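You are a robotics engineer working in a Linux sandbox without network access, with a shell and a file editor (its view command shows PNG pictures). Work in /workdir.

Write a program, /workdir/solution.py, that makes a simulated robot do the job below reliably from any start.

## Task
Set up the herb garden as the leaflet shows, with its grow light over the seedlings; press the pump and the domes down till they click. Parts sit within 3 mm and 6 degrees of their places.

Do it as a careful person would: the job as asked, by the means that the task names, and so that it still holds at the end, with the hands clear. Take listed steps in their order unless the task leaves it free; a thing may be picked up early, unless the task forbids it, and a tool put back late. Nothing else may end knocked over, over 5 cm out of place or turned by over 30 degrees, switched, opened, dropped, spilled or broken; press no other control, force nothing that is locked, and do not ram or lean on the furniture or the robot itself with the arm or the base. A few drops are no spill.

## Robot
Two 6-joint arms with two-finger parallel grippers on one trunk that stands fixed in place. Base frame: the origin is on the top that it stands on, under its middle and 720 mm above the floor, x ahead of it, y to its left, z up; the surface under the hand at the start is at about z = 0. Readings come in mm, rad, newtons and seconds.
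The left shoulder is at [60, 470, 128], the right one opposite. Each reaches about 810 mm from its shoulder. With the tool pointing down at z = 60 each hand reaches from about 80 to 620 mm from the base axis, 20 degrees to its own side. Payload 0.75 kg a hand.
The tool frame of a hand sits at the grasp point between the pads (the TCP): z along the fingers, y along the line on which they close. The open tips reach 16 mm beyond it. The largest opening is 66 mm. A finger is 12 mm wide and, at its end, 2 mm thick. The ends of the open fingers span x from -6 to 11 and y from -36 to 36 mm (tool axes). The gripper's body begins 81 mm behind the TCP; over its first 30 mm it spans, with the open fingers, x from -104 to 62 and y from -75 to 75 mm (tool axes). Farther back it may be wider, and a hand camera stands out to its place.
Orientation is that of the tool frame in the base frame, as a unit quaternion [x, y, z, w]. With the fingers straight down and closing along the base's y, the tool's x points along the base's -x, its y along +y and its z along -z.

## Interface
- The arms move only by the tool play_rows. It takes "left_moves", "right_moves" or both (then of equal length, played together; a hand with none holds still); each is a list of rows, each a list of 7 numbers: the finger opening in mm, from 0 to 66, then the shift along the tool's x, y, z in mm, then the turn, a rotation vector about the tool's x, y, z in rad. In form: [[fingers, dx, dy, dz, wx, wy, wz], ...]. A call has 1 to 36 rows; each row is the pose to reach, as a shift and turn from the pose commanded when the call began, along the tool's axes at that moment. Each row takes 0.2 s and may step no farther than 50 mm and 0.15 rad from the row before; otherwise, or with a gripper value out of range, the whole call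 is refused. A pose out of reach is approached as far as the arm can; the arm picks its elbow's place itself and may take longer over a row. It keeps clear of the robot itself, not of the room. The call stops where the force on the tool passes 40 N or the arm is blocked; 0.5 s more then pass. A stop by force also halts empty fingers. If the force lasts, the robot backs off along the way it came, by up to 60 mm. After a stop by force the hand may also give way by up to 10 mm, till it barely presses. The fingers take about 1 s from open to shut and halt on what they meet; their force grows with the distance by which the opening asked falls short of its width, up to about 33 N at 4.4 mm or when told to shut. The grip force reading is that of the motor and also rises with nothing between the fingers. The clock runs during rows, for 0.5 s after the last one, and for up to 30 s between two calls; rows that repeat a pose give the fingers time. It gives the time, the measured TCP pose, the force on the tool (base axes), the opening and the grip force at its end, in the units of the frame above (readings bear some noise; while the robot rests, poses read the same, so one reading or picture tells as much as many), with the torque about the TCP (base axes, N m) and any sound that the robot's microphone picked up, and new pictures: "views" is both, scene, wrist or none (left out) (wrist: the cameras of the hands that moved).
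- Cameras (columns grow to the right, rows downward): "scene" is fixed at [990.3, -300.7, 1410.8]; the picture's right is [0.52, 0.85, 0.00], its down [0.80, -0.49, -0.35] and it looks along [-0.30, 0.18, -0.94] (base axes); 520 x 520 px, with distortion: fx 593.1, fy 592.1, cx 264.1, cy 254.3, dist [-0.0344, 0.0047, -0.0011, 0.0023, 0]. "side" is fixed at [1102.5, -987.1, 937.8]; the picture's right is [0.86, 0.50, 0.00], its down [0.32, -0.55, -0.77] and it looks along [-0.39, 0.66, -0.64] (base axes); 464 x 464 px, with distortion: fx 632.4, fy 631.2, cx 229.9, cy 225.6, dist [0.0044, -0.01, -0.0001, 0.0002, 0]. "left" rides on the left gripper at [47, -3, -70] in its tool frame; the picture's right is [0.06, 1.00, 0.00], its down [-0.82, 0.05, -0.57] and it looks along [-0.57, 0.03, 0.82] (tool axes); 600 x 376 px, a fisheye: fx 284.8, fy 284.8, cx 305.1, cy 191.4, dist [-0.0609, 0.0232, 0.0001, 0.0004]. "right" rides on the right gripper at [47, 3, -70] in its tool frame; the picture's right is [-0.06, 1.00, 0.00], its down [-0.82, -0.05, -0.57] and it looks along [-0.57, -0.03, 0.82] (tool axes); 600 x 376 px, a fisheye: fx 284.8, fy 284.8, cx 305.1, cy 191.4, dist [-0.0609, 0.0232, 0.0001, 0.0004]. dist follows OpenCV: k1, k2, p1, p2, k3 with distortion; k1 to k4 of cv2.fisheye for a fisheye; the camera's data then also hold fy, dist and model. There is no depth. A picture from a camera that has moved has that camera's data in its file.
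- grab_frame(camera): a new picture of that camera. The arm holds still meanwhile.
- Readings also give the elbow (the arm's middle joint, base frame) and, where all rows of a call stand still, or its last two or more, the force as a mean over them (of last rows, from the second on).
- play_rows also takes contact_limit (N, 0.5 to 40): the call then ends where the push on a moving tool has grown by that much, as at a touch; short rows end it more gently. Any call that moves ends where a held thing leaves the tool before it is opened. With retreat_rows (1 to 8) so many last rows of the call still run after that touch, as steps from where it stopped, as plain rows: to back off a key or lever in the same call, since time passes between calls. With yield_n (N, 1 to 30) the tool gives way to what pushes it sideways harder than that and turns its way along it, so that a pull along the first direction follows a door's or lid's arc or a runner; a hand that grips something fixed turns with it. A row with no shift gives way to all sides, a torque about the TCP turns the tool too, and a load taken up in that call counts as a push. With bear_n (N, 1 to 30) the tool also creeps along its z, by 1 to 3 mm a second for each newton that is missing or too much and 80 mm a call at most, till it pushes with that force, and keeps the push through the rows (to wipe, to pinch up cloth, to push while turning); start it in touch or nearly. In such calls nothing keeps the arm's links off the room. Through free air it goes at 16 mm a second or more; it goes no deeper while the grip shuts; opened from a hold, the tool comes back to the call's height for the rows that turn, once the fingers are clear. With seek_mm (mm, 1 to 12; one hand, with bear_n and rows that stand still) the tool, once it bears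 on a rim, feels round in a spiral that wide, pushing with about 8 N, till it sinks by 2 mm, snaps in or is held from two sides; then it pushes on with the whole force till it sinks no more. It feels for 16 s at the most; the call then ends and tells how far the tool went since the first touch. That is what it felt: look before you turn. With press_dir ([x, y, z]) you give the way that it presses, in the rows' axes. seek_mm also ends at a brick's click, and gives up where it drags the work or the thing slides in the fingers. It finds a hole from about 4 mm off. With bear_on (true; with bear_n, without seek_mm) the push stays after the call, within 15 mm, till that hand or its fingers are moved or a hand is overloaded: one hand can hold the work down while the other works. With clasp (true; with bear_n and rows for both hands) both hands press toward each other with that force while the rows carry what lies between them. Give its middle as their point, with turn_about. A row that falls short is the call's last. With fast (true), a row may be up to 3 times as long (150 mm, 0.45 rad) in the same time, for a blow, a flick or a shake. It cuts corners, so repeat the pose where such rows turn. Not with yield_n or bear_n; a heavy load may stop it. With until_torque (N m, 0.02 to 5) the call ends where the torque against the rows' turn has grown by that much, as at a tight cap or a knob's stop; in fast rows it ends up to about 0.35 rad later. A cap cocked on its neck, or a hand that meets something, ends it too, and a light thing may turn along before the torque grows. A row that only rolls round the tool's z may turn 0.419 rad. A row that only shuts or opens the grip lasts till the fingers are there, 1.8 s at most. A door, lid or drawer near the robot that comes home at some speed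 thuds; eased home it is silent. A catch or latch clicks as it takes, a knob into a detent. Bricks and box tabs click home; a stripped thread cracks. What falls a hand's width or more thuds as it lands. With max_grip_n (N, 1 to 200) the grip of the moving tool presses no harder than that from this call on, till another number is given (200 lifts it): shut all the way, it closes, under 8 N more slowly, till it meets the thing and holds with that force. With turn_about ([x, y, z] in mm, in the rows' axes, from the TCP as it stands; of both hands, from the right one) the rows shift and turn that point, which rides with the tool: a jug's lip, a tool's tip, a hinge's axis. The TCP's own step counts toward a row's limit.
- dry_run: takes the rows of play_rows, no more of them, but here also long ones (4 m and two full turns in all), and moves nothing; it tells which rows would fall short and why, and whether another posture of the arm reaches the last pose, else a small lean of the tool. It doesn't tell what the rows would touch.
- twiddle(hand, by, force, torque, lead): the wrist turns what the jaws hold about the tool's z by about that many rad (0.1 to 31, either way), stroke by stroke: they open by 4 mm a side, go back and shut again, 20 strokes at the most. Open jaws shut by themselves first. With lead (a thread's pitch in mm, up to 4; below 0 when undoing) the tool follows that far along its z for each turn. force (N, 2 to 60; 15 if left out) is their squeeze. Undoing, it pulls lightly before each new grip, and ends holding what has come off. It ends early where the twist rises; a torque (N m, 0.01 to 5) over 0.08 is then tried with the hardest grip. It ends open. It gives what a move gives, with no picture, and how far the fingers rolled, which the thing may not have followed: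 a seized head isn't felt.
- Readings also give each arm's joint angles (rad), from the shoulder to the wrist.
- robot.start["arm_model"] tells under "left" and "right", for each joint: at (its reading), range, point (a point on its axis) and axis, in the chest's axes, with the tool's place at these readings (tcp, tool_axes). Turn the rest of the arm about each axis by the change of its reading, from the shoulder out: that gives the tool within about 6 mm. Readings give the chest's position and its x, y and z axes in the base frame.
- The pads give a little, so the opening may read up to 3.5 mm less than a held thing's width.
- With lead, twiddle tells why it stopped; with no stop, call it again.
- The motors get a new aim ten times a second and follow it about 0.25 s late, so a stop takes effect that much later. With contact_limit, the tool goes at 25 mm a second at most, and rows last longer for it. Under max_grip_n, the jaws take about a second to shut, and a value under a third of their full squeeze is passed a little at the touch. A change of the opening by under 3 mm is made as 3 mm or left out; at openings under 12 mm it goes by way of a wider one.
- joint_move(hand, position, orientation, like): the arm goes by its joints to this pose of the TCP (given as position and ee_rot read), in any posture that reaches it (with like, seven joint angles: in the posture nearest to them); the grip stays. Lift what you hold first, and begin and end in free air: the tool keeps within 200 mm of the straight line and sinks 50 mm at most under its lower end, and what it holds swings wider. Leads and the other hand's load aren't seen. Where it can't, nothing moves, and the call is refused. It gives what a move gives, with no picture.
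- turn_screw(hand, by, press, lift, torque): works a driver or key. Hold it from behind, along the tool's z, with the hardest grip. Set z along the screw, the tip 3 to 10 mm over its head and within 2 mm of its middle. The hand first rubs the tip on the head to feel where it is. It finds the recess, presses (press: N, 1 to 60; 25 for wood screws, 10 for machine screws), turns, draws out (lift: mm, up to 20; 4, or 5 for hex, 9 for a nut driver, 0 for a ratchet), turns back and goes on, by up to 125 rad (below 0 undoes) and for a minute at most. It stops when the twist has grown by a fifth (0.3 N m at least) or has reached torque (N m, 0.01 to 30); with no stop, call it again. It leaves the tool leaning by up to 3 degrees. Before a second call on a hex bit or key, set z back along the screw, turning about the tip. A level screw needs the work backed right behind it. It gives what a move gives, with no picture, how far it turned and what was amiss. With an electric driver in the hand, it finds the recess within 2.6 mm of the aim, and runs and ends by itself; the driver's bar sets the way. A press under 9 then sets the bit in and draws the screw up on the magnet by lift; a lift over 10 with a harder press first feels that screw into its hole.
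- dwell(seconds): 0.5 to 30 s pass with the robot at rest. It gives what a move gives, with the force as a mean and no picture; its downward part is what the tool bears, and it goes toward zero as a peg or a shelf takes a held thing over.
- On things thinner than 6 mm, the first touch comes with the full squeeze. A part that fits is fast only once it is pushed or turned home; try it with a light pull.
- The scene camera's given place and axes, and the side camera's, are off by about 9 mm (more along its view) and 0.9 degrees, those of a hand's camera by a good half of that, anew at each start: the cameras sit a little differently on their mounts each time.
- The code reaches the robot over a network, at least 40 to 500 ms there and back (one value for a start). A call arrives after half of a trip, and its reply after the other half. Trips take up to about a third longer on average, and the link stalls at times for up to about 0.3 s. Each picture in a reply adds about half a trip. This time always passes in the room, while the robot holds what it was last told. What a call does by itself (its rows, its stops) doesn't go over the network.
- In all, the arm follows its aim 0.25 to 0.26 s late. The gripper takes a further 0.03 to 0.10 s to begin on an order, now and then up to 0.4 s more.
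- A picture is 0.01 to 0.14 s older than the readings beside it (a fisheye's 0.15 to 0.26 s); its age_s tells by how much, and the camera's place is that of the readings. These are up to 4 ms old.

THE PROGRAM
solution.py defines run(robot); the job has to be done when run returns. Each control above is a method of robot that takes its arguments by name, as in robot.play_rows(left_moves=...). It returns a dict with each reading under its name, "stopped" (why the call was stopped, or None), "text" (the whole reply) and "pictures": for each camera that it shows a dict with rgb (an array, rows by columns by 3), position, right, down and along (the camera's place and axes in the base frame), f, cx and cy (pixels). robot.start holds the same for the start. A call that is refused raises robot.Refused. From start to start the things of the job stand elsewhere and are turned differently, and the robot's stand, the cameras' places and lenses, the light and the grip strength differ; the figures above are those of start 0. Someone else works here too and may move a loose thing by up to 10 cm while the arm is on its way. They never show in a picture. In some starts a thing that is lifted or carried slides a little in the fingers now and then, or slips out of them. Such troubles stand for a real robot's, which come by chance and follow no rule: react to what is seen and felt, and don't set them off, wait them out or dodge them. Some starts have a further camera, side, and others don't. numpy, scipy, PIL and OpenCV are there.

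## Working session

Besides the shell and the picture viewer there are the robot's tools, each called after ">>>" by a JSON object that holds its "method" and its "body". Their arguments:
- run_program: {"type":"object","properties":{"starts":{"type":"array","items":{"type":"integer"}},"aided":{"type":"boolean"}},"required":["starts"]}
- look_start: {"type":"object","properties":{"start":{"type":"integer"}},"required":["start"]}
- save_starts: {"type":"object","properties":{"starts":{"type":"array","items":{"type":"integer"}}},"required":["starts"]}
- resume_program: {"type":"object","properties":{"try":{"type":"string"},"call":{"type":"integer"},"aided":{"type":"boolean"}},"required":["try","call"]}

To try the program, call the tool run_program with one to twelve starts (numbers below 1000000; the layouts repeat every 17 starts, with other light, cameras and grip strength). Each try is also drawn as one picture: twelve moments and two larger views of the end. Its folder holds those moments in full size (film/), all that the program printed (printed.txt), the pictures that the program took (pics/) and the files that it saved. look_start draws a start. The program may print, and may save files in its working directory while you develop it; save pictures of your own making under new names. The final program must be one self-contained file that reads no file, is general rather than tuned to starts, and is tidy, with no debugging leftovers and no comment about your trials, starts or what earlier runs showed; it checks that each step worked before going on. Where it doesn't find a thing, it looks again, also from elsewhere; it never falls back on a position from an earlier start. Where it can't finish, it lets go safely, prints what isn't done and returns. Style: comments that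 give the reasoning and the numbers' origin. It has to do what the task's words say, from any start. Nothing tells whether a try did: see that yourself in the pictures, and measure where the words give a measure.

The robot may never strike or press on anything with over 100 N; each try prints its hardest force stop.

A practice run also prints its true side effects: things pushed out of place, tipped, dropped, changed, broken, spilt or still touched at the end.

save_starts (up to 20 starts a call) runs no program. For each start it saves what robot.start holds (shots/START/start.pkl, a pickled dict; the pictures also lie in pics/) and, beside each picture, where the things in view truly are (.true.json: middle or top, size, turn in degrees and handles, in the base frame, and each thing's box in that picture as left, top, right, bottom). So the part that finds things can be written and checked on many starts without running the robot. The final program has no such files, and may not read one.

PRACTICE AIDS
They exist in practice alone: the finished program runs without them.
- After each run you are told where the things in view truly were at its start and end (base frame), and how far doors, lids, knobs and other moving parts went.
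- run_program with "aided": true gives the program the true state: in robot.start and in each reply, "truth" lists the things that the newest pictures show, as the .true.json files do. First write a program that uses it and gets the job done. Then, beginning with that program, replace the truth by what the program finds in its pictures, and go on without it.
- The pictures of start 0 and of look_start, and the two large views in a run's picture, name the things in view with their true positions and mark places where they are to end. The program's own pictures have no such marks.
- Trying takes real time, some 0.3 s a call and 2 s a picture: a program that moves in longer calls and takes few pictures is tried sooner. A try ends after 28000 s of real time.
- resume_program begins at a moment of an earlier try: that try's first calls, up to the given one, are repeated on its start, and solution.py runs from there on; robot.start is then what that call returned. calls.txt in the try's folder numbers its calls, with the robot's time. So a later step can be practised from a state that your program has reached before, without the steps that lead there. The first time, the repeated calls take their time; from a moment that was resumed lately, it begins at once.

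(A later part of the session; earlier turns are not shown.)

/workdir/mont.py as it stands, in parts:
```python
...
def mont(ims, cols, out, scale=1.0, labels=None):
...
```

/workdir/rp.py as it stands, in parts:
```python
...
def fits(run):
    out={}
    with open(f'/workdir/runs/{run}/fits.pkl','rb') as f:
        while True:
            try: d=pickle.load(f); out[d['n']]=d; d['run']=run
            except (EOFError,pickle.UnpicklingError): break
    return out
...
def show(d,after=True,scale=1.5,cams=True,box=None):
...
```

>>> {"method": "run_program", "body": {"starts": [0,2,5,6,7,9,14,16], "aided": true}}

```text
start 0: the program ran to its end; ended at 1421 s after 825 calls; force stops 0; side effects: hg lamp is still touched; picture: runs/012_start0/film.png
truly, at the start (base frame, mm): herb garden tank middle [465.0, -40.0, 43.0], turned 94.0 degrees; level float middle [570.0, -290.0, 61.0], turned 90.0 degrees; garden deck middle [387.0, -341.0, 26.0], turned 90.0 degrees; net pot middle [498.0, -330.0, 36.0], turned -78.0 degrees; basil seedling middle [647.0, 292.0, 19.0], turned -87.0 degrees; net pot middle [633.0, -505.0, 23.0], turned -127.0 degrees; basil seedling middle [543.0, 308.0, 46.0], turned 89.0 degrees; net pot middle [495.0, -522.0, 23.0], turned 164.0 degrees; basil seedling middle [626.0, 424.0, 38.0], turned -1.0 degrees; grow light middle [456.0, 287.0, 17.0], turned 89.0 degrees; water pump middle [576.0, -405.0, 24.0], turned 178.0 degrees; seedling dome middle [461.0, 240.0, 39.0], turned 89.0 degrees; seedling dome middle [612.0, 142.0, 35.0], turned -75.0 degrees; seedling dome middle [465.0, 388.0, 39.0], turned 89.0 degrees; herb garden leaflet middle [157.0, -96.0, 133.0], turned 91.0 degrees; seedling board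 middle [467.0, 287.0, 4.0], turned 89.0 degrees
truly, at the end (base frame, mm): herb garden tank middle [464.0, -40.0, 43.0], turned 94.0 degrees; level float middle [490.0, 80.0, 59.0], turned 65.0 degrees; garden deck middle [464.0, -26.0, 87.0], turned 94.0 degrees; net pot middle [468.0, -93.0, 68.0], turned -16.0 degrees; basil seedling middle [469.0, -93.0, 82.0], turned 63.0 degrees; net pot middle [464.0, -27.0, 68.0], turned -68.0 degrees; basil seedling middle [464.0, -28.0, 82.0], turned 76.0 degrees; net pot middle [459.0, 43.0, 68.0], turned -29.0 degrees; basil seedling middle [460.0, 43.0, 82.0], turned -42.0 degrees; grow light middle [462.0, -59.0, 205.0], turned 100.0 degrees; water pump middle [464.0, -26.0, 22.0], turned -87.0 degrees; seedling dome middle [464.0, -27.0, 114.0], turned 93.0 degrees; seedling dome middle [468.0, -93.0, 114.0], turned -42.0 degrees; seedling dome middle [459.0, 43.0, 114.0], turned 30.0 degrees; seedling board middle [467.0, 287.0, 4.0], turned 89.0 degrees; herb garden leaflet middle [157.0, -96.0, 133.0], turned 91.0 degrees
END Trouble('no place to set the light down')
['floa 95', 'pump 69', 'deck 79', 'pot 65', 'pot 68', 'pot 100', 'seed 137', 'seed 87', 'seed 60', 'dome 93', 'dome 83', 'dome 92', 'ligh FAIL']

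start 2: the program ran to its end; ended at 1950 s after 935 calls; force stops 0; side effects: hg lamp is still touched; picture: runs/012_start2/film.png
truly, at the start (base frame, mm): herb garden tank middle [501.0, -32.0, 43.0], turned 86.0 degrees; level float middle [614.0, -308.0, 61.0], turned 82.0 degrees; garden deck middle [413.0, -390.0, 25.0], turned -91.0 degrees; net pot middle [529.0, -376.0, 36.0], turned -6.0 degrees; basil seedling middle [584.0, 276.0, 46.0], turned 85.0 degrees; net pot middle [543.0, -283.0, 36.0], turned -111.0 degrees; basil seedling middle [611.0, 217.0, 38.0], turned 42.0 degrees; net pot middle [617.0, -527.0, 23.0], turned -178.0 degrees; basil seedling middle [616.0, 433.0, 38.0], turned -110.0 degrees; grow light middle [445.0, 281.0, 17.0], turned 83.0 degrees; water pump middle [523.0, -202.0, 20.0], turned -7.0 degrees; seedling dome middle [446.0, 233.0, 39.0], turned 83.0 degrees; seedling dome middle [409.0, 312.0, 39.0], turned 83.0 degrees; seedling dome middle [463.0, 380.0, 39.0], turned 83.0 degrees; herb garden leaflet middle [195.0, -126.0, 133.0], turned 80.0 degrees; seedling board middle [456.0, 280.0, 4.0], turned 83.0 degrees
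truly, at the end (base frame, mm): herb garden tank middle [500.0, -33.0, 43.0], turned 86.0 degrees; level float middle [541.0, 83.0, 59.0], turned 141.0 degrees; garden deck middle [502.0, -17.0, 87.0], turned 86.0 degrees; net pot middle [496.0, -86.0, 68.0], turned 35.0 degrees; basil seedling middle [501.0, -17.0, 82.0], turned -10.0 degrees; net pot middle [501.0, -16.0, 68.0], turned -82.0 degrees; basil seedling middle [496.0, -85.0, 82.0], turned -38.0 degrees; net pot middle [506.0, 51.0, 68.0], turned -62.0 degrees; basil seedling middle [507.0, 50.0, 82.0], turned -153.0 degrees; grow light middle [620.0, -150.0, 150.0], turned -28.0 degrees; water pump middle [501.0, -19.0, 22.0], turned -94.0 degrees; seedling dome middle [496.0, -86.0, 114.0], turned -25.0 degrees; seedling dome middle [501.0, -16.0, 114.0], turned -85.0 degrees; seedling dome middle [506.0, 51.0, 114.0], turned -101.0 degrees; deck board middle [500.0, -343.0, 8.0], turned 82.0 degrees; seedling board middle [456.0, 280.0, 4.0], turned 83.0 degrees
END Lost("can't find the tank again")
['floa 167', 'pump 241', 'deck 97', 'pot 84', 'pot 83', 'pot 68', 'seed 97', 'seed 70', 'seed 80', 'dome 130', 'dome 100', 'dome 98', 'ligh FAIL']

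start 5: the program ran to its end; ended at 1618 s after 783 calls; force stops 0; side effects: hg lamp is still touched; picture: runs/012_start5/film.png
truly, at the start (base frame, mm): herb garden tank middle [479.0, 87.0, 43.0], turned 80.0 degrees; level float middle [592.0, -191.0, 61.0], turned 89.0 degrees; garden deck middle [408.0, -237.0, 26.0], turned 89.0 degrees; net pot middle [565.0, -432.0, 23.0], turned 14.0 degrees; basil seedling middle [626.0, 282.0, 38.0], turned -52.0 degrees; net pot middle [519.0, -239.0, 36.0], turned 89.0 degrees; basil seedling middle [650.0, 419.0, 19.0], turned 66.0 degrees; net pot middle [650.0, -59.0, 23.0], turned -66.0 degrees; basil seedling middle [608.0, 532.0, 46.0], turned -85.0 degrees; grow light middle [452.0, 421.0, 17.0], turned 86.0 degrees; water pump middle [612.0, -265.0, 24.0], turned -30.0 degrees; seedling dome middle [454.0, 373.0, 39.0], turned 86.0 degrees; seedling dome middle [415.0, 450.0, 39.0], turned 86.0 degrees; seedling dome middle [465.0, 521.0, 39.0], turned 86.0 degrees; herb garden leaflet middle [190.0, 24.0, 133.0], turned 98.0 degrees; deck board middle [483.0, -238.0, 8.0], turned 89.0 degrees
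truly, at the end (base frame, mm): herb garden tank middle [479.0, 87.0, 43.0], turned 80.0 degrees; level float middle [532.0, 197.0, 59.0], turned -55.0 degrees; garden deck middle [481.0, 102.0, 87.0], turned 80.0 degrees; net pot middle [481.0, 104.0, 68.0], turned 170.0 degrees; basil seedling middle [482.0, 103.0, 82.0], turned -81.0 degrees; net pot middle [468.0, 34.0, 68.0], turned 136.0 degrees; basil seedling middle [467.0, 33.0, 82.0], turned -73.0 degrees; net pot middle [492.0, 170.0, 68.0], turned 64.0 degrees; basil seedling middle [493.0, 171.0, 82.0], turned -131.0 degrees; grow light middle [360.0, -59.0, 119.0], turned 42.0 degrees; water pump middle [481.0, 101.0, 22.0], turned -100.0 degrees; seedling dome middle [468.0, 34.0, 114.0], turned 64.0 degrees; seedling dome middle [481.0, 104.0, 114.0], turned 73.0 degrees; seedling dome middle [492.0, 170.0, 114.0], turned 92.0 degrees; herb garden leaflet middle [190.0, 24.0, 133.0], turned 98.0 degrees; seedling board middle [463.0, 421.0, 4.0], turned 86.0 degrees
END Lost("can't find the tank again")
['floa 158', 'pump 149', 'deck 118', 'pot 133', 'pot 86', 'pot 66', 'seed 137', 'seed 67', 'seed 74', 'dome 88', 'dome 91', 'dome 84', 'ligh FAIL']

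start 6: the program ran to its end; ended at 1732 s after 1054 calls; force stops 0; side effects: hg lamp is still touched; picture: runs/012_start6/film.png
truly, at the start (base frame, mm): herb garden tank middle [497.0, -10.0, 43.0], turned 78.0 degrees; level float middle [586.0, -313.0, 61.0], turned 98.0 degrees; garden deck middle [411.0, -388.0, 26.0], turned 98.0 degrees; net pot middle [586.0, -174.0, 23.0], turned -138.0 degrees; basil seedling middle [608.0, 256.0, 46.0], turned 123.0 degrees; net pot middle [521.0, -372.0, 36.0], turned 98.0 degrees; basil seedling middle [652.0, 306.0, 19.0], turned 94.0 degrees; net pot middle [509.0, -285.0, 36.0], turned 98.0 degrees; basil seedling middle [632.0, 430.0, 38.0], turned 94.0 degrees; grow light middle [463.0, 296.0, 17.0], turned 87.0 degrees; water pump middle [625.0, -378.0, 24.0], turned 135.0 degrees; seedling dome middle [466.0, 248.0, 39.0], turned 87.0 degrees; seedling dome middle [426.0, 324.0, 39.0], turned 87.0 degrees; seedling dome middle [475.0, 396.0, 39.0], turned 87.0 degrees; seedling board middle [474.0, 295.0, 4.0], turned 87.0 degrees; herb garden leaflet middle [183.0, -113.0, 133.0], turned 97.0 degrees
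truly, at the end (base frame, mm): herb garden tank middle [497.0, -9.0, 43.0], turned 78.0 degrees; level float middle [553.0, 99.0, 59.0], turned -169.0 degrees; garden deck middle [499.0, 4.0, 87.0], turned 78.0 degrees; net pot middle [514.0, 71.0, 68.0], turned -180.0 degrees; basil seedling middle [498.0, 6.0, 82.0], turned 96.0 degrees; net pot middle [485.0, -61.0, 68.0], turned 57.0 degrees; basil seedling middle [484.0, -61.0, 82.0], turned 149.0 degrees; net pot middle [499.0, 5.0, 68.0], turned 144.0 degrees; basil seedling middle [514.0, 72.0, 82.0], turned 53.0 degrees; grow light middle [491.0, -27.0, 212.0], turned 77.0 degrees; water pump middle [500.0, 5.0, 22.0], turned 78.0 degrees; seedling dome middle [485.0, -61.0, 114.0], turned -177.0 degrees; seedling dome middle [499.0, 5.0, 114.0], turned -138.0 degrees; seedling dome middle [514.0, 71.0, 114.0], turned 42.0 degrees; seedling board middle [474.0, 295.0, 4.0], turned 87.0 degrees; herb garden leaflet middle [183.0, -113.0, 133.0], turned 97.0 degrees
END Trouble('no place to set the light down')
['floa 146', 'pump 134', 'deck 118', 'pot 132', 'pot 110', 'pot 78', 'seed 75', 'seed 69', 'seed 71', 'dome 96', 'dome 104', 'dome 77', 'ligh FAIL']

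start 7: the program ran to its end; ended at 537 s after 300 calls; force stops 0; side effects: none; picture: runs/012_start7/film.png
truly, at the start (base frame, mm): herb garden tank middle [472.0, 88.0, 43.0], turned 99.0 degrees; level float middle [569.0, -202.0, 61.0], turned 90.0 degrees; garden deck middle [320.0, -321.0, 23.0], turned 40.0 degrees; net pot middle [556.0, -363.0, 36.0], turned 108.0 degrees; basil seedling middle [547.0, 338.0, 46.0], turned 88.0 degrees; net pot middle [497.0, -252.0, 36.0], turned 90.0 degrees; basil seedling middle [650.0, 408.0, 19.0], turned -82.0 degrees; net pot middle [519.0, -132.0, 36.0], turned 163.0 degrees; basil seedling middle [615.0, 489.0, 46.0], turned 124.0 degrees; grow light middle [462.0, 390.0, 17.0], turned 88.0 degrees; water pump middle [563.0, -251.0, 24.0], turned -48.0 degrees; seedling dome middle [467.0, 342.0, 39.0], turned 88.0 degrees; seedling dome middle [424.0, 417.0, 39.0], turned 88.0 degrees; seedling dome middle [633.0, 293.0, 35.0], turned 70.0 degrees; herb garden leaflet middle [166.0, 136.0, 133.0], turned 92.0 degrees; seedling board middle [473.0, 390.0, 4.0], turned 88.0 degrees
truly, at the end (base frame, mm): herb garden tank middle [471.0, 89.0, 43.0], turned 99.0 degrees; level float middle [486.0, 209.0, 59.0], turned 82.0 degrees; garden deck middle [320.0, -321.0, 23.0], turned 40.0 degrees; net pot middle [556.0, -363.0, 36.0], turned 108.0 degrees; basil seedling middle [547.0, 338.0, 46.0], turned 88.0 degrees; net pot middle [497.0, -252.0, 36.0], turned 90.0 degrees; basil seedling middle [650.0, 408.0, 19.0], turned -82.0 degrees; net pot middle [519.0, -132.0, 36.0], turned 163.0 degrees; basil seedling middle [615.0, 489.0, 46.0], turned 124.0 degrees; grow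 light middle [462.0, 390.0, 17.0], turned 88.0 degrees; water pump middle [469.0, 102.0, 22.0], turned -81.0 degrees; seedling dome middle [467.0, 342.0, 39.0], turned 88.0 degrees; seedling dome middle [424.0, 417.0, 39.0], turned 88.0 degrees; seedling dome middle [633.0, 293.0, 35.0], turned 70.0 degrees; deck board middle [461.0, -252.0, 8.0], turned 90.0 degrees; seedling board middle [473.0, 390.0, 4.0], turned 88.0 degrees
END Trouble('the deck could not be put in')
['floa 136', 'pump 127', 'deck FAIL']

start 9: the program ran to its end; ended at 1669 s after 954 calls; force stops 0; side effects: hg lamp is still touched; picture: runs/012_start9/film.png
truly, at the start (base frame, mm): herb garden tank middle [462.0, -26.0, 43.0], turned 86.0 degrees; level float middle [561.0, -299.0, 61.0], turned 86.0 degrees; garden deck middle [375.0, -337.0, 26.0], turned 86.0 degrees; net pot middle [623.0, -191.0, 23.0], turned 131.0 degrees; basil seedling middle [564.0, 156.0, 38.0], turned 104.0 degrees; net pot middle [490.0, -395.0, 36.0], turned 71.0 degrees; basil seedling middle [654.0, 303.0, 19.0], turned -82.0 degrees; net pot middle [488.0, -216.0, 36.0], turned -176.0 degrees; basil seedling middle [597.0, 410.0, 46.0], turned -166.0 degrees; grow light middle [462.0, 322.0, 17.0], turned 94.0 degrees; water pump middle [550.0, -475.0, 24.0], turned -21.0 degrees; seedling dome middle [472.0, 275.0, 39.0], turned 94.0 degrees; seedling dome middle [421.0, 346.0, 39.0], turned 94.0 degrees; seedling dome middle [460.0, 423.0, 39.0], turned 94.0 degrees; herb garden leaflet middle [173.0, 10.0, 133.0], turned 91.0 degrees; seedling board middle [473.0, 324.0, 4.0], turned 94.0 degrees
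truly, at the end (base frame, mm): herb garden tank middle [463.0, -26.0, 43.0], turned 86.0 degrees; level float middle [502.0, 88.0, 59.0], turned 20.0 degrees; garden deck middle [463.0, -11.0, 87.0], turned 86.0 degrees; net pot middle [466.0, 57.0, 68.0], turned -51.0 degrees; basil seedling middle [462.0, -8.0, 82.0], turned 88.0 degrees; net pot middle [459.0, -78.0, 68.0], turned 80.0 degrees; basil seedling middle [460.0, -78.0, 82.0], turned -135.0 degrees; net pot middle [463.0, -10.0, 68.0], turned -175.0 degrees; basil seedling middle [466.0, 56.0, 82.0], turned 146.0 degrees; grow light middle [449.0, -31.0, 209.0], turned 83.0 degrees; water pump middle [464.0, -12.0, 22.0], turned 86.0 degrees; seedling dome middle [459.0, -78.0, 114.0], turned -165.0 degrees; seedling dome middle [463.0, -10.0, 114.0], turned -147.0 degrees; seedling dome middle [466.0, 57.0, 114.0], turned -151.0 degrees; seedling board middle [473.0, 324.0, 4.0], turned 94.0 degrees; deck board middle [450.0, -342.0, 8.0], turned 86.0 degrees
END Trouble('no place to set the light down')
['floa 108', 'pump 66', 'deck 102', 'pot 144', 'pot 73', 'pot 108', 'seed 248', 'seed 76', 'seed 64', 'dome 89', 'dome 79', 'dome 78', 'ligh FAIL']

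start 14: the program ran to its end; ended at 1869 s after 1007 calls; force stops 0; side effects: hg lamp is still touched; picture: runs/012_start14/film.png
truly, at the start (base frame, mm): herb garden tank middle [491.0, 68.0, 43.0], turned 92.0 degrees; level float middle [567.0, -209.0, 61.0], turned 95.0 degrees; garden deck middle [323.0, -316.0, 23.0], turned 163.0 degrees; net pot middle [582.0, -369.0, 36.0], turned 34.0 degrees; basil seedling middle [613.0, 279.0, 46.0], turned -146.0 degrees; net pot middle [571.0, -76.0, 23.0], turned -169.0 degrees; basil seedling middle [550.0, 412.0, 46.0], turned 90.0 degrees; net pot middle [474.0, -137.0, 36.0], turned -169.0 degrees; basil seedling middle [550.0, 484.0, 46.0], turned 90.0 degrees; grow light middle [464.0, 389.0, 17.0], turned 90.0 degrees; water pump middle [619.0, -209.0, 20.0], turned 169.0 degrees; seedling dome middle [470.0, 342.0, 39.0], turned 90.0 degrees; seedling dome middle [425.0, 416.0, 39.0], turned 90.0 degrees; seedling dome middle [633.0, 473.0, 35.0], turned -180.0 degrees; seedling board middle [475.0, 390.0, 4.0], turned 90.0 degrees; herb garden leaflet middle [186.0, 20.0, 133.0], turned 90.0 degrees
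truly, at the end (base frame, mm): herb garden tank middle [490.0, 70.0, 43.0], turned 92.0 degrees; level float middle [519.0, 188.0, 59.0], turned -84.0 degrees; garden deck middle [490.0, 83.0, 87.0], turned 92.0 degrees; net pot middle [493.0, 16.0, 68.0], turned 63.0 degrees; basil seedling middle [493.0, 15.0, 82.0], turned -177.0 degrees; net pot middle [487.0, 152.0, 68.0], turned -171.0 degrees; basil seedling middle [491.0, 83.0, 82.0], turned 59.0 degrees; net pot middle [491.0, 83.0, 68.0], turned 121.0 degrees; basil seedling middle [487.0, 152.0, 82.0], turned 58.0 degrees; grow light middle [485.0, 49.0, 209.0], turned 92.0 degrees; water pump middle [489.0, 84.0, 22.0], turned -89.0 degrees; seedling dome middle [493.0, 16.0, 114.0], turned -134.0 degrees; seedling dome middle [491.0, 83.0, 114.0], turned 66.0 degrees; seedling dome middle [487.0, 152.0, 114.0], turned 149.0 degrees; seedling board middle [475.0, 390.0, 4.0], turned 90.0 degrees; deck board middle [464.0, -267.0, 8.0], turned 95.0 degrees
END Trouble('no place to set the light down')
['floa 168', 'pump 156', 'deck 286', 'pot 145', 'pot 92', 'pot 66', 'seed 93', 'seed 69', 'seed 70', 'dome 111', 'dome 90', 'dome 86', 'ligh FAIL']

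start 16: the program ran to its end; ended at 456 s after 203 calls; force stops 0; side effects: none; picture: runs/012_start16/film.png
truly, at the start (base frame, mm): herb garden tank middle [501.0, 31.0, 43.0], turned -98.0 degrees; level float middle [605.0, -235.0, 61.0], turned 86.0 degrees; garden deck middle [419.0, -273.0, 26.0], turned 86.0 degrees; net pot middle [529.0, -202.0, 36.0], turned 151.0 degrees; basil seedling middle [620.0, 418.0, 38.0], turned -114.0 degrees; net pot middle [530.0, -280.0, 36.0], turned 86.0 degrees; basil seedling middle [649.0, 492.0, 19.0], turned -64.0 degrees; net pot middle [618.0, -309.0, 36.0], turned 178.0 degrees; basil seedling middle [629.0, 263.0, 38.0], turned -156.0 degrees; grow light middle [445.0, 384.0, 17.0], turned 83.0 degrees; water pump middle [617.0, -384.0, 24.0], turned 75.0 degrees; seedling dome middle [445.0, 336.0, 39.0], turned 83.0 degrees; seedling dome middle [410.0, 415.0, 39.0], turned 83.0 degrees; seedling dome middle [463.0, 483.0, 39.0], turned 83.0 degrees; seedling board middle [456.0, 383.0, 4.0], turned 83.0 degrees; deck board middle [494.0, -278.0, 8.0], turned 86.0 degrees
truly, at the end (base frame, mm): herb garden tank middle [588.0, 4.0, 43.0], turned -98.0 degrees; level float middle [539.0, -106.0, 59.0], turned 108.0 degrees; garden deck middle [419.0, -273.0, 26.0], turned 86.0 degrees; net pot middle [529.0, -202.0, 36.0], turned 151.0 degrees; basil seedling middle [620.0, 418.0, 38.0], turned -114.0 degrees; net pot middle [530.0, -280.0, 36.0], turned 86.0 degrees; basil seedling middle [649.0, 492.0, 19.0], turned -64.0 degrees; net pot middle [618.0, -309.0, 36.0], turned 178.0 degrees; basil seedling middle [629.0, 263.0, 38.0], turned -156.0 degrees; grow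 light middle [445.0, 384.0, 17.0], turned 83.0 degrees; water pump middle [617.0, -384.0, 24.0], turned 75.0 degrees; seedling dome middle [445.0, 336.0, 39.0], turned 83.0 degrees; seedling dome middle [410.0, 415.0, 39.0], turned 83.0 degrees; seedling dome middle [463.0, 483.0, 39.0], turned 83.0 degrees; deck board middle [494.0, -278.0, 8.0], turned 86.0 degrees; seedling board middle [456.0, 383.0, 4.0], turned 83.0 degrees
END Trouble('the pump could not be put in')
['floa 305', 'pump FAIL']
```

```bash
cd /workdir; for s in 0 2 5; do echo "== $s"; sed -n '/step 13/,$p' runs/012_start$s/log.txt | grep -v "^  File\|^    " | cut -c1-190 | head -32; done
```

```text
== 0
 634 1179 ######## step 13 light cpu 76
 634 1179 =plan [L [[  0.  -11.5 142.5] ?] [[ 360.2 -115.9  442.2] [[ 62.5   6.  205. ] ?]]]
 634 1179 lift L light[464.4 281.6  17.8] [[  0.  -11.5 142.5] ?]
 639 1191   fit#165 [637, 639] light 0.84[0.7 1. ] d[1.4 0.9 0.3] r[ 0.3 -0.8 -0.1]
 641 1194   fit#166 [637, 639, 641] light 0.88[0.7 1.  1. ] d[-0.1  0.2  0.3] r[ 0.  -0.1  0. ]
 646 1201  =grip opening 17.2 lean 0 camup -0.0 at [  0.  -2. 145.]
 648 1203  fit#167 [648] light 0.87[0.9] d[-0.4  0.3 -1.3] r[-1.   0.5  0.1]
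 648 1203 hand_over L [ 360.2 -115.9  442.2] [ 62.5   6.  205. ] ?
 650 1208  fit#168 [650] light 0.64[0.7] d[ 0.3 -0.6 -0.2] r[-0.1 -0.4  0.3]
 655 1221   fit#169 [653, 655] light 0.65[0.6 0.8] d[-0.6  5.5  5.1] r[0.2 0.2 0.1]
 658 1230   fit#170 [653, 655, 658] light 0.70[0.6 0.8 0.8] d[ 1.9 -1.1  3.8] r[ 0.5 -0.   0.3]
 663 1238  =grip opening 15.2 lean 126 camup 0.4 at [ 60.  -4. 205.]
 667 1245  fit#171 [667] light 0.77[0.8] d[-0.8 -1.2  1.9] r[-0.9  0.1 -1. ]
 667 1245 insert R [-138.5    0.     6. ]
 671 1256  fit#172 [669, 671] tank 0.82[0.9 0.9] d[-0.   2.2  1.8] r[ 0. -0.  0.]
 673 1266  =watch True
 674 1266   fit#173 [674] tank 0.70[1.] d[-0.6 -0.1 -0.1] r[-0.  -0.   0.1] | light 0.72[0.8] d[-0.3  0.8  0.1] r[ 0.2 -0.2 -0.7]
 675 1266   fit#174 [675] tank 0.65[0.9] d[ 0. -0. -0.] r[-0.  0. -0.]
 675 1266   fit#175 [674, 675] tank 0.80[1.  0.9] d[-0.1 -0.1 -0. ] r[-0.   0.  -0.1] | light 0.73[0.8 0.8] d[0.1 0.  0. ] r[ 0.  -0.1  0. ]
 675 1266  =sight off [  3.5   0.6 151.6] tilt [ 0.1 -0.5 -0.8] w 15.2 slip [ 2.4 -0.9 -0.2]
 677 1269   fit#176 [677] tank 0.75[1.] d[-0.5 -0.9 -0.4] r[ 0.  0. -0.] | light 0.86[0.9] d[-0.8  0.  -0.1] r[-0.  -0.4 -0.5]
 678 1269   fit#177 [678] tank 0.55[0.8] d[ 0. -0. -0.] r[-0.  0. -0.]
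 678 1269  =sight off [ 0.6  0.5 89.2] tilt [-0.   0.2 -0.5] w 15.2 slip [ 1.5 -0.9 -0.2]
 679 1271  enter R [-138.5    0.     6. ] True 79
 681 1272    fit#178 [681] tank 0.75[1.] d[ 0.2 -0.2 -0. ] r[ 0.  0. -0.] | light 0.85[0.9] d[-0.6 -0.   0. ] r[-0.1  0.3 -0.1]
 682 1272    fit#179 [682] tank 0.48[0.8] d[-0. -0. -0.] r[-0.  0.  0.]
 682 1272   =sight off [-0.2  1.6 82.9] tilt [0.6 0.4 0.1] w 15.2 slip [ 0.1 -1.1 -0.1]
 684 1276   tap [-0.9  0.7  4.8]
 685 1276     fit#180 [685] tank 0.75[1.] d[-0.2  0.4  0.1] r[-0. -0. -0.] | light 0.86[0.9] d[ 1.5 -0.1  0. ] r[-0.1  0.2  0.7]
 686 1276     fit#181 [686] tank 0.63[0.9] d[ 0. -0. -0.] r[-0. -0. -0.]
 686 1276    =sight off [-1.7 -5.3 77.6] tilt [-0.6  0.6  1. ] w 15.2 slip [ 2.7 -1.2 -0. ]
 686 1276   =reached 77.8
== 2
 697 1486 ######## step 13 light cpu 77
 697 1486 =plan [L [[ 57.5 -11.5 205. ] ?] [[483.5 -72.4 429.4] [[  0.    3.9 150.2] ?]]]
 697 1486 lift L light[450.3 280.5  15.6] [[ 57.5 -11.5 205. ] ?]
 702 1500   fit#170 [700, 702] light 0.74[0.7 0.8] d[-0.5 -0.1 -0.3] r[-0.3 -0.7 -0. ]
 704 1506   fit#171 [700, 702, 704] light 0.74[0.7 0.8 0.8] d[ 0.6 -0.2  0.8] r[ 0.3  0.3 -0.1]
 709 1516  =grip opening 15.2 lean 0 camup -0.0 at [ 60.  -2. 205.]
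 711 1517  fit#172 [711] light 0.82[0.9] d[ 0.5 -0.3  0.2] r[-0.1  0.  -0.1]
 711 1517 hand_over L [483.5 -72.4 429.4] [  0.    3.9 150.2] ?
 713 1524  fit#173 [713] light 0.75[0.8] d[0.6 0.4 0.7] r[ 0.3 -0.4  0.1]
 718 1536   fit#174 [716, 718] light 0.89[1.  0.9] d[-1.1 -2.3 -0.1] r[0.  0.7 0.6]
 721 1546   fit#175 [716, 718, 721] light 0.89[1.  0.9 0.9] d[-0.4 -0.1  0. ] r[-0.1  0.  -0. ]
 728 1557  =grip opening 17.3 lean 82 camup -0.3 at [  0.  -3. 143.]
 732 1565  fit#176 [732] light 0.74[0.9] d[1.5 2.9 0.5] r[ 1.2 -1.  -0.1]
 732 1565 insert R [-138.5    0.     6. ]
 737 1582  fit#177 [734, 737] tank 0.79[0.9 0.8] d[ 0.5 -2.3  1.6] r[ 0.  -0.   0.3]
 740 1597  =watch True
 741 1597   fit#178 [741] tank 0.00[1.] d[-0.  0.  0.] r[-0. -0. -0.] | light 0.77[0.9] d[0.5 0.3 0.6] r[ 0.5 -0.5 -0.1]
 742 1597   fit#179 [742] tank 0.86[0.9] d[ 0. -0. -0.] r[-0. -0. -0.]
 742 1597   fit#180 [741, 742] tank 0.87[1.  0.9] d[ 0.1  0.1 -0. ] r[-0.  0.  0.] | light 0.67[0.9 0.6] d[-1.5  0.   0.4] r[0.  1.1 0.4]
 742 1597  =sight off [  1.6   1.9 151.7] tilt [ 1.  -0.7  0.1] w 17.3 slip [-0.3  0.7  0.9]
 744 1601   fit#181 [744] tank 0.00[1.] d[-0.1 -0.1  0. ] r[ 0. -0. -0.] | light 0.76[0.9] d[ 1.4 -0.1 -0.4] r[-0.  -1.1 -0.4]
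 745 1601   fit#182 [745] tank 0.87[0.9] d[ 0. -0. -0.] r[-0.  0. -0.]
 745 1601   fit#183 [744, 745] tank 0.88[1. 1.] d[ 0.   0.1 -0. ] r[-0.  0.  0.] | light 0.68[0.9 0.7] d[-1.5  0.   0.3] r[-0.   0.9  0.5]
 745 1601  =sight off [-1.4 -1.1 97.4] tilt [-0.2 -0.5 -0.1] w 17.2 slip [0.1 0.6 0.9]
 747 1606  enter R [-138.5    0.     6. ] True 79
 749 1608    fit#184 [749] tank 0.00[1.] d[-0.  -0.1  0. ] r[ 0. -0. -0.] | light 0.76[0.9] d[ 1.8 -0.  -0.4] r[ 0.  -1.1 -0.5]
 750 1608    fit#185 [750] tank 0.88[1.] d[ 0. -0. -0.] r[-0.  0. -0.]
 750 1608    fit#186 [749, 750] tank 0.89[1. 1.] d[ 0.   0.2 -0.1] r[-0.  0.  0.] | light 0.68[0.9 0.7] d[-1.4  0.1  0.9] r[0.1 1.3 0.3]
 750 1608   =sight off [-2.4  1.  84.1] tilt [ 0.4  0.4 -0.2] w 17.2 slip [-0.3  0.9  1.2]
 752 1613   tap [-0.4  1.1  0.3]
 753 1613     fit#187 [753] tank 0.00[1.] d[-0.  -0.2  0.1] r[ 0. -0. -0.] | light 0.75[0.9] d[ 1.3 -0.  -0.7] r[-0.  -1.2 -0.3]
 754 1613     fit#188 [754] tank 0.89[1.] d[ 0. -0. -0.] r[-0.  0. -0.]
== 5
 702 1416 ######## step 13 light cpu 85
 702 1416 =plan [L [[  0.  -11.5 147.5] ?] [[440.6 -35.4 478.4] [[ 56.1   0.  210.2] ?]]]
 702 1416 lift L light[460.8 415.5  18.3] [[  0.  -11.5 147.5] ?]
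 707 1430   fit#169 [705, 707] light 0.84[0.8 0.9] d[ 0.6  0.4 -0.3] r[-0.  -0.3  0.1]
 709 1434   fit#170 [705, 707, 709] light 0.84[0.8 0.9 0.9] d[-0.2 -0.2  0.6] r[0.1 0.3 0. ]
 712 1440  =grip opening 17.2 lean 0 camup -0.0 at [  0.  -2. 145.]
 714 1442  fit#171 [714] light 0.80[0.9] d[-0.  -0.5  2.9] r[ 1.2 -0.2  0. ]
 714 1442 hand_over L [440.6 -35.4 478.4] [ 56.1   0.  210.2] ?
 716 1448  fit#172 [716] light 0.81[0.9] d[ 0.6 -0.4 -0.3] r[-0.1  0.3 -0.4]
 721 1459   fit#173 [719, 721] light 0.73[0.9 0.6] d[ 0.8 -0.2  2.5] r[-0.9 -0.7  0.1]
 725 1476   fit#174 [719, 721, 725] light 0.67[0.8 0.6 0.8] d[ 0.8 -0.5  0.6] r[-0.7  0.4 -0.3]
 730 1484  =grip opening 17.2 lean 59 camup 0.7 at [ 63.   0. 203.]
 734 1492  fit#175 [734] light 0.55[0.9] d[ 0.8 -1.8  6.1] r[ 0.5 -1.5 -0.9]
 734 1492 insert R [-138.5    0.     6. ]
 738 1501  fit#176 [736, 738] tank 0.00[1. 1.] d[0. 0. 0.] r[0. 0. 0.]
 740 1508  fit#177 [736, 738, 740] tank 0.00[1. 1. 1.] d[0. 0. 0.] r[0. 0. 0.]
 740 1508  find_again tank[484.8  82.8  43.6]
 748 1529   search tank None
 756 1552   search tank None
 783 1618   search tank None
 783 1618   !! find_again Lost("can't find the tank again")
 783 1618  !! insert Lost("can't find the tank again")
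Traceback (most recent call last):
<run_path>.Lost: can't find the tank again

 783 1618 cpu 100.460138649
```

```bash
cd /workdir && for s in 0 6 9 14; do echo "== $s"; sed -n '/step 13/,$p' runs/012_start$s/log.txt | grep "=plan\|=grip\|reached\|=sight\|!!\|=lower\|press_home\|REPLY\|TROUBLE" | cut -c1-125 | head -24; done; cat > /tmp/a.py <<'E'
from rp import *
ims=[]
F=fits('012_start5'); ims+=show(F[177],True,.9)
F=fits('012_start2'); ims+=show(F[186],True,.9); ims+=show(F[176],True,.9)
F=fits('012_start0'); ims+=show(F[178],True,.9)+show(F[179],True,.9)+show(F[181],True,.9)
mont(ims,3,'view/a.png')
E
./py /tmp/a.py
```

```text
== 0
 634 1179 =plan [L [[  0.  -11.5 142.5] ?] [[ 360.2 -115.9  442.2] [[ 62.5   6.  205. ] ?]]]
 646 1201  =grip opening 17.2 lean 0 camup -0.0 at [  0.  -2. 145.]
 663 1238  =grip opening 15.2 lean 126 camup 0.4 at [ 60.  -4. 205.]
 675 1266  =sight off [  3.5   0.6 151.6] tilt [ 0.1 -0.5 -0.8] w 15.2 slip [ 2.4 -0.9 -0.2]
 678 1269  =sight off [ 0.6  0.5 89.2] tilt [-0.   0.2 -0.5] w 15.2 slip [ 1.5 -0.9 -0.2]
 682 1272   =sight off [-0.2  1.6 82.9] tilt [0.6 0.4 0.1] w 15.2 slip [ 0.1 -1.1 -0.1]
 686 1276    =sight off [-1.7 -5.3 77.6] tilt [-0.6  0.6  1. ] w 15.2 slip [ 2.7 -1.2 -0. ]
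 686 1276   =reached 77.8
 689 1279   =sight off [-0.5  1.9 82.4] tilt [-0.2  0.2 -0.8] w 15.2 slip [ 1.6 -1.  -0.2]
 694 1284    =sight off [-0.4  0.  71.7] tilt [ 0.5 -0.   0.3] w 15.2 slip [ 1.7 -0.7 -0.2]
 694 1284   =reached 71.8
 696 1288    =lower False [ 0.7 -2.1 65.9]
 698 1288     =sight off [ 0.4 -1.9 61.6] tilt [-0.4 -0.5  0.1] w 15.2 slip [ 0.2 -0.3 -0.3]
 698 1288    =reached 61.7
 700 1292    =lower False [ 0.4 -4.8 61.3]
 702 1292     =sight off [ 0.1 -2.6 55.6] tilt [-0.3 -1.5  0.8] w 15.2 slip [ 2.6 -0.5 -0.4]
 702 1292    =reached 55.9
 704 1296    =lower False [ 0.  -6.8 58.6]
 706 1296     =sight off [-0.1 -2.  53. ] tilt [-0.3 -1.8  0.7] w 15.2 slip [ 3.3 -1.  -0.3]
 706 1296    =reached 53.3
 709 1298     =sight off [-0.8 -1.3 53. ] tilt [ 0.1 -1.8  1.2] w 15.2 slip [ 5.9 -2.1 -0.2]
 709 1298    =reached 53.3
 710 1301   =press_home False h 52.5
 713 1303   =sight off [ 1.8  3.4 83.5] tilt [ 0.4 -0.1 -1.7] w 15.2 slip [ 2.4 -1.1 -0.3]
== 6
 736 1362 =plan [L [[ 57.5 -11.5 205. ] ?] [[457.2 -69.9 453.1] [[  0.    3.9 150.2] ?]]]
 748 1389  =grip opening 15.3 lean 1 camup -0.0 at [ 60.  -2. 205.]
 763 1420  =grip opening 17.2 lean 86 camup -0.2 at [  0.  -3. 143.]
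 775 1449  =sight off [ -1.   -0.4 151.6] tilt [ 0.7 -0.5 -0.2] w 17.2 slip [ 2.7 -0.7  0.5]
 778 1452  =sight off [ 1.4  0.  88.7] tilt [ 0.5 -0.1 -0. ] w 17.2 slip [ 2.8 -0.7  0.5]
 785 1459   =sight off [-0.2 -1.1 85.1] tilt [-0.2  0.   0.1] w 17.2 slip [ 3.1 -1.   0.5]
 788 1462    =sight off [ 0.9 -2.3 76.1] tilt [-0.3  0.1  0.1] w 17.2 slip [ 2.2 -1.5  0.4]
 788 1462   =reached 76.2
 795 1473    =lower False [ 2.2  0.2 25.5]
 797 1473     =sight off [-1.  -4.4 22.9] tilt [-0.4  0.7  0.5] w 17.2 slip [ 0.4 -2.   0.5]
 797 1473    =reached 23.0
 799 1477    =lower False [ 2.5 -0.3 26.7]
 801 1477     =sight off [-0.7 -5.3 22.7] tilt [-0.9  0.4  0.3] w 17.2 slip [-0.7 -2.4  0.4]
 801 1477    =reached 22.9
 803 1481    =lower False [ 3.  -0.4 26.8]
 805 1481     =sight off [-0.3 -5.1 22.6] tilt [-1.   0.2  0.1] w 17.2 slip [-1.4 -2.2  0.5]
 805 1481    =reached 22.7
 808 1483     =sight off [-0.8 -6.  22.5] tilt [-1.3  0.3  0. ] w 17.2 slip [ 1.1 -2.3  0.5]
 808 1483    =reached 22.8
 809 1485   =press_home False h 23.6
 812 1488   =sight off [-1.1  0.4 82.9] tilt [-0.1  0.  -0.2] w 17.2 slip [ 1.5 -2.1  0.6]
 816 1492    =sight off [ 0.6 -3.  76.6] tilt [-0.5 -0.   0.2] w 17.2 slip [ 0.8 -2.2  0.5]
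 816 1492   =reached 76.7
 823 1504    =lower False [ 2.2 -0.1 25.5]
== 9
 759 1384 =plan [L [[ 57.5 -11.5 205. ] ?] [[462.  -95.9 303.2] [[  0.    3.9 150.2] ?]]]
 770 1407  =grip opening 15.4 lean 0 camup -0.0 at [ 60.  -2. 205.]
 771 1408    REPLY stopped in row 5 (left hand): the held thing left the tool; the commanded pose is now the measured one ['s
 771 1408  !! lift Stopped('stopped in row 5 (left hand): the held thing left the tool; the commanded pose is now the measure
 771 1408 TROUBLE stopped in row 5 (left hand): the held thing left the tool; the commanded pose is now the measured one; try
 780 1429 =plan [L [[  0.  -11.5 147.5] ?] [[450.8  86.5 343.5] [[ 24.8   0.  208.9] ?]]]
 791 1449  =grip opening 17.3 lean 0 camup -0.0 at [  0.  -2. 145.]
 808 1481  =grip opening 17.3 lean 44 camup -0.6 at [ 32.   0. 202.]
 822 1519  =sight off [ -7.3  -3.1 157.8] tilt [-6.8 -2.5 -0.9] w 17.3 slip [-0.3  3.1  2.5]
 825 1522  =sight off [-2.2  0.7 94.6] tilt [-0.7  0.7 -0. ] w 17.3 slip [ 0.8 -0.6  2.1]
 831 1528   =sight off [ 6.9  3.1 85.3] tilt [ 0.9 -2.1  0.1] w 17.3 slip [-2.2  6.3  1.1]
 836 1533   =sight off [-7.9 -4.6 86. ] tilt [-1.   2.2 -0.3] w 17.3 slip [ 1.  -1.4  2.4]
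 839 1536   =sight off [-0.5  0.4 84.1] tilt [0.  0.2 0. ] w 17.3 slip [ 1.5 -1.7  2.5]
 842 1539    =sight off [-2.  -0.7 73.3] tilt [-0.1  0.5 -0.2] w 17.3 slip [ 1.9 -3.4  2.9]
 842 1539   =reached 73.4
 848 1548    =lower False [ 0.2  1.4 28. ]
 850 1548     =sight off [ 3.   0.6 23.8] tilt [ 0.2 -0.5 -0.3] w 17.3 slip [-1.3 -5.5  3. ]
 850 1548    =reached 23.9
 852 1552    =lower False [-1.4  1.2 28. ]
 854 1552     =sight off [ 6.9  1.5 23.1] tilt [-0.  -1.6 -0.5] w 17.3 slip [-3.1 -3.6  2.5]
 854 1552    =reached 23.3
 856 1556    =lower False [-1.4  1.1 27.7]
 858 1556     =sight off [ 3.9  0.2 23.5] tilt [-0.5 -0.9 -0.4] w 17.3 slip [-3.5 -5.5  2.8]
 858 1556    =reached 23.7
== 14
 815 1596 =plan [L [[ 57.5 -11.5 205. ] ?] [[522.5 -33.3 309.9] [[  0.    3.9 150.2] ?]]]
 828 1626  =grip opening 15.4 lean 1 camup 0.0 at [ 60.  -2. 205.]
 845 1660  =grip opening 17.3 lean 70 camup -0.7 at [  0.  -3. 143.]
 858 1696  =sight off [  0.1  -1.7 144.7] tilt [-0.1  0.4 -0.2] w 17.3 slip [ 1.3  0.3 -0.3]
 861 1699  =sight off [ 1.5  1.8 88.2] tilt [ 0.7 -0.4 -0.2] w 17.3 slip [ 1.   0.6 -0.2]
 865 1703   =sight off [ 0.3  0.2 83. ] tilt [ 0.1  0.1 -0. ] w 17.3 slip [ 1.1  0.7 -0.2]
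 868 1706    =sight off [ 0.2 -0.8 78. ] tilt [ 0.5 -0.1  0.4] w 17.3 slip [-2.7  0.  -0.3]
 868 1706   =reached 78.1
 871 1709   =sight off [-1.3  0.3 82.6] tilt [0.1 0.2 0.1] w 17.3 slip [-2.5 -0.  -0.3]
 876 1716    =sight off [ 0.5 -0.8 78.6] tilt [ 0.  -0.1  0.2] w 17.3 slip [-4.5 -0.3 -0.3]
 876 1716   =reached 78.6
 879 1719   =sight off [ 0.  -0.4 85.5] tilt [ 0.  -0.1  0.1] w 17.3 slip [-4.2 -0.3 -0.4]
 882 1722    =sight off [ 0.9 -1.1 78.3] tilt [-0.3 -0.1  0.3] w 17.3 slip [-5.4 -0.8 -0.5]
 882 1722   =reached 78.3
 885 1725   =sight off [-0.3 -1.4 84.9] tilt [ 0.   0.1 -0.2] w 17.3 slip [-5.  -1.  -0.5]
 888 1728    =sight off [ 0.9 -2.6 78. ] tilt [-0.3 -0.3  0.1] w 17.3 slip [-5.9 -0.9 -0.6]
 888 1728   =reached 78.1
 891 1731   =sight off [-0.9  1.2 84.2] tilt [ 0.  -0.   0.1] w 17.3 slip [-6.1 -0.9 -0.6]
 897 1739    =sight off [ 0.6 -0.9 77.3] tilt [-0.4  0.1  0.3] w 17.3 slip [-6.8 -1.1 -0.8]
 897 1739   =reached 77.4
 900 1742   =sight off [ 0.9 -0.9 86.3] tilt [-0.3  0.  -0.1] w 17.3 slip [-6.3 -1.2 -0.8]
 903 1745    =sight off [ 1.8 -1.  77.3] tilt [-0.3 -0.3 -0.1] w 17.3 slip [-7.  -1.1 -0.8]
 903 1745   =reached 77.4
 906 1748   =sight off [-0.5 -0.  84.2] tilt [-0.1  0.1 -0.3] w 17.3 slip [-6.6 -1.2 -0.8]
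```

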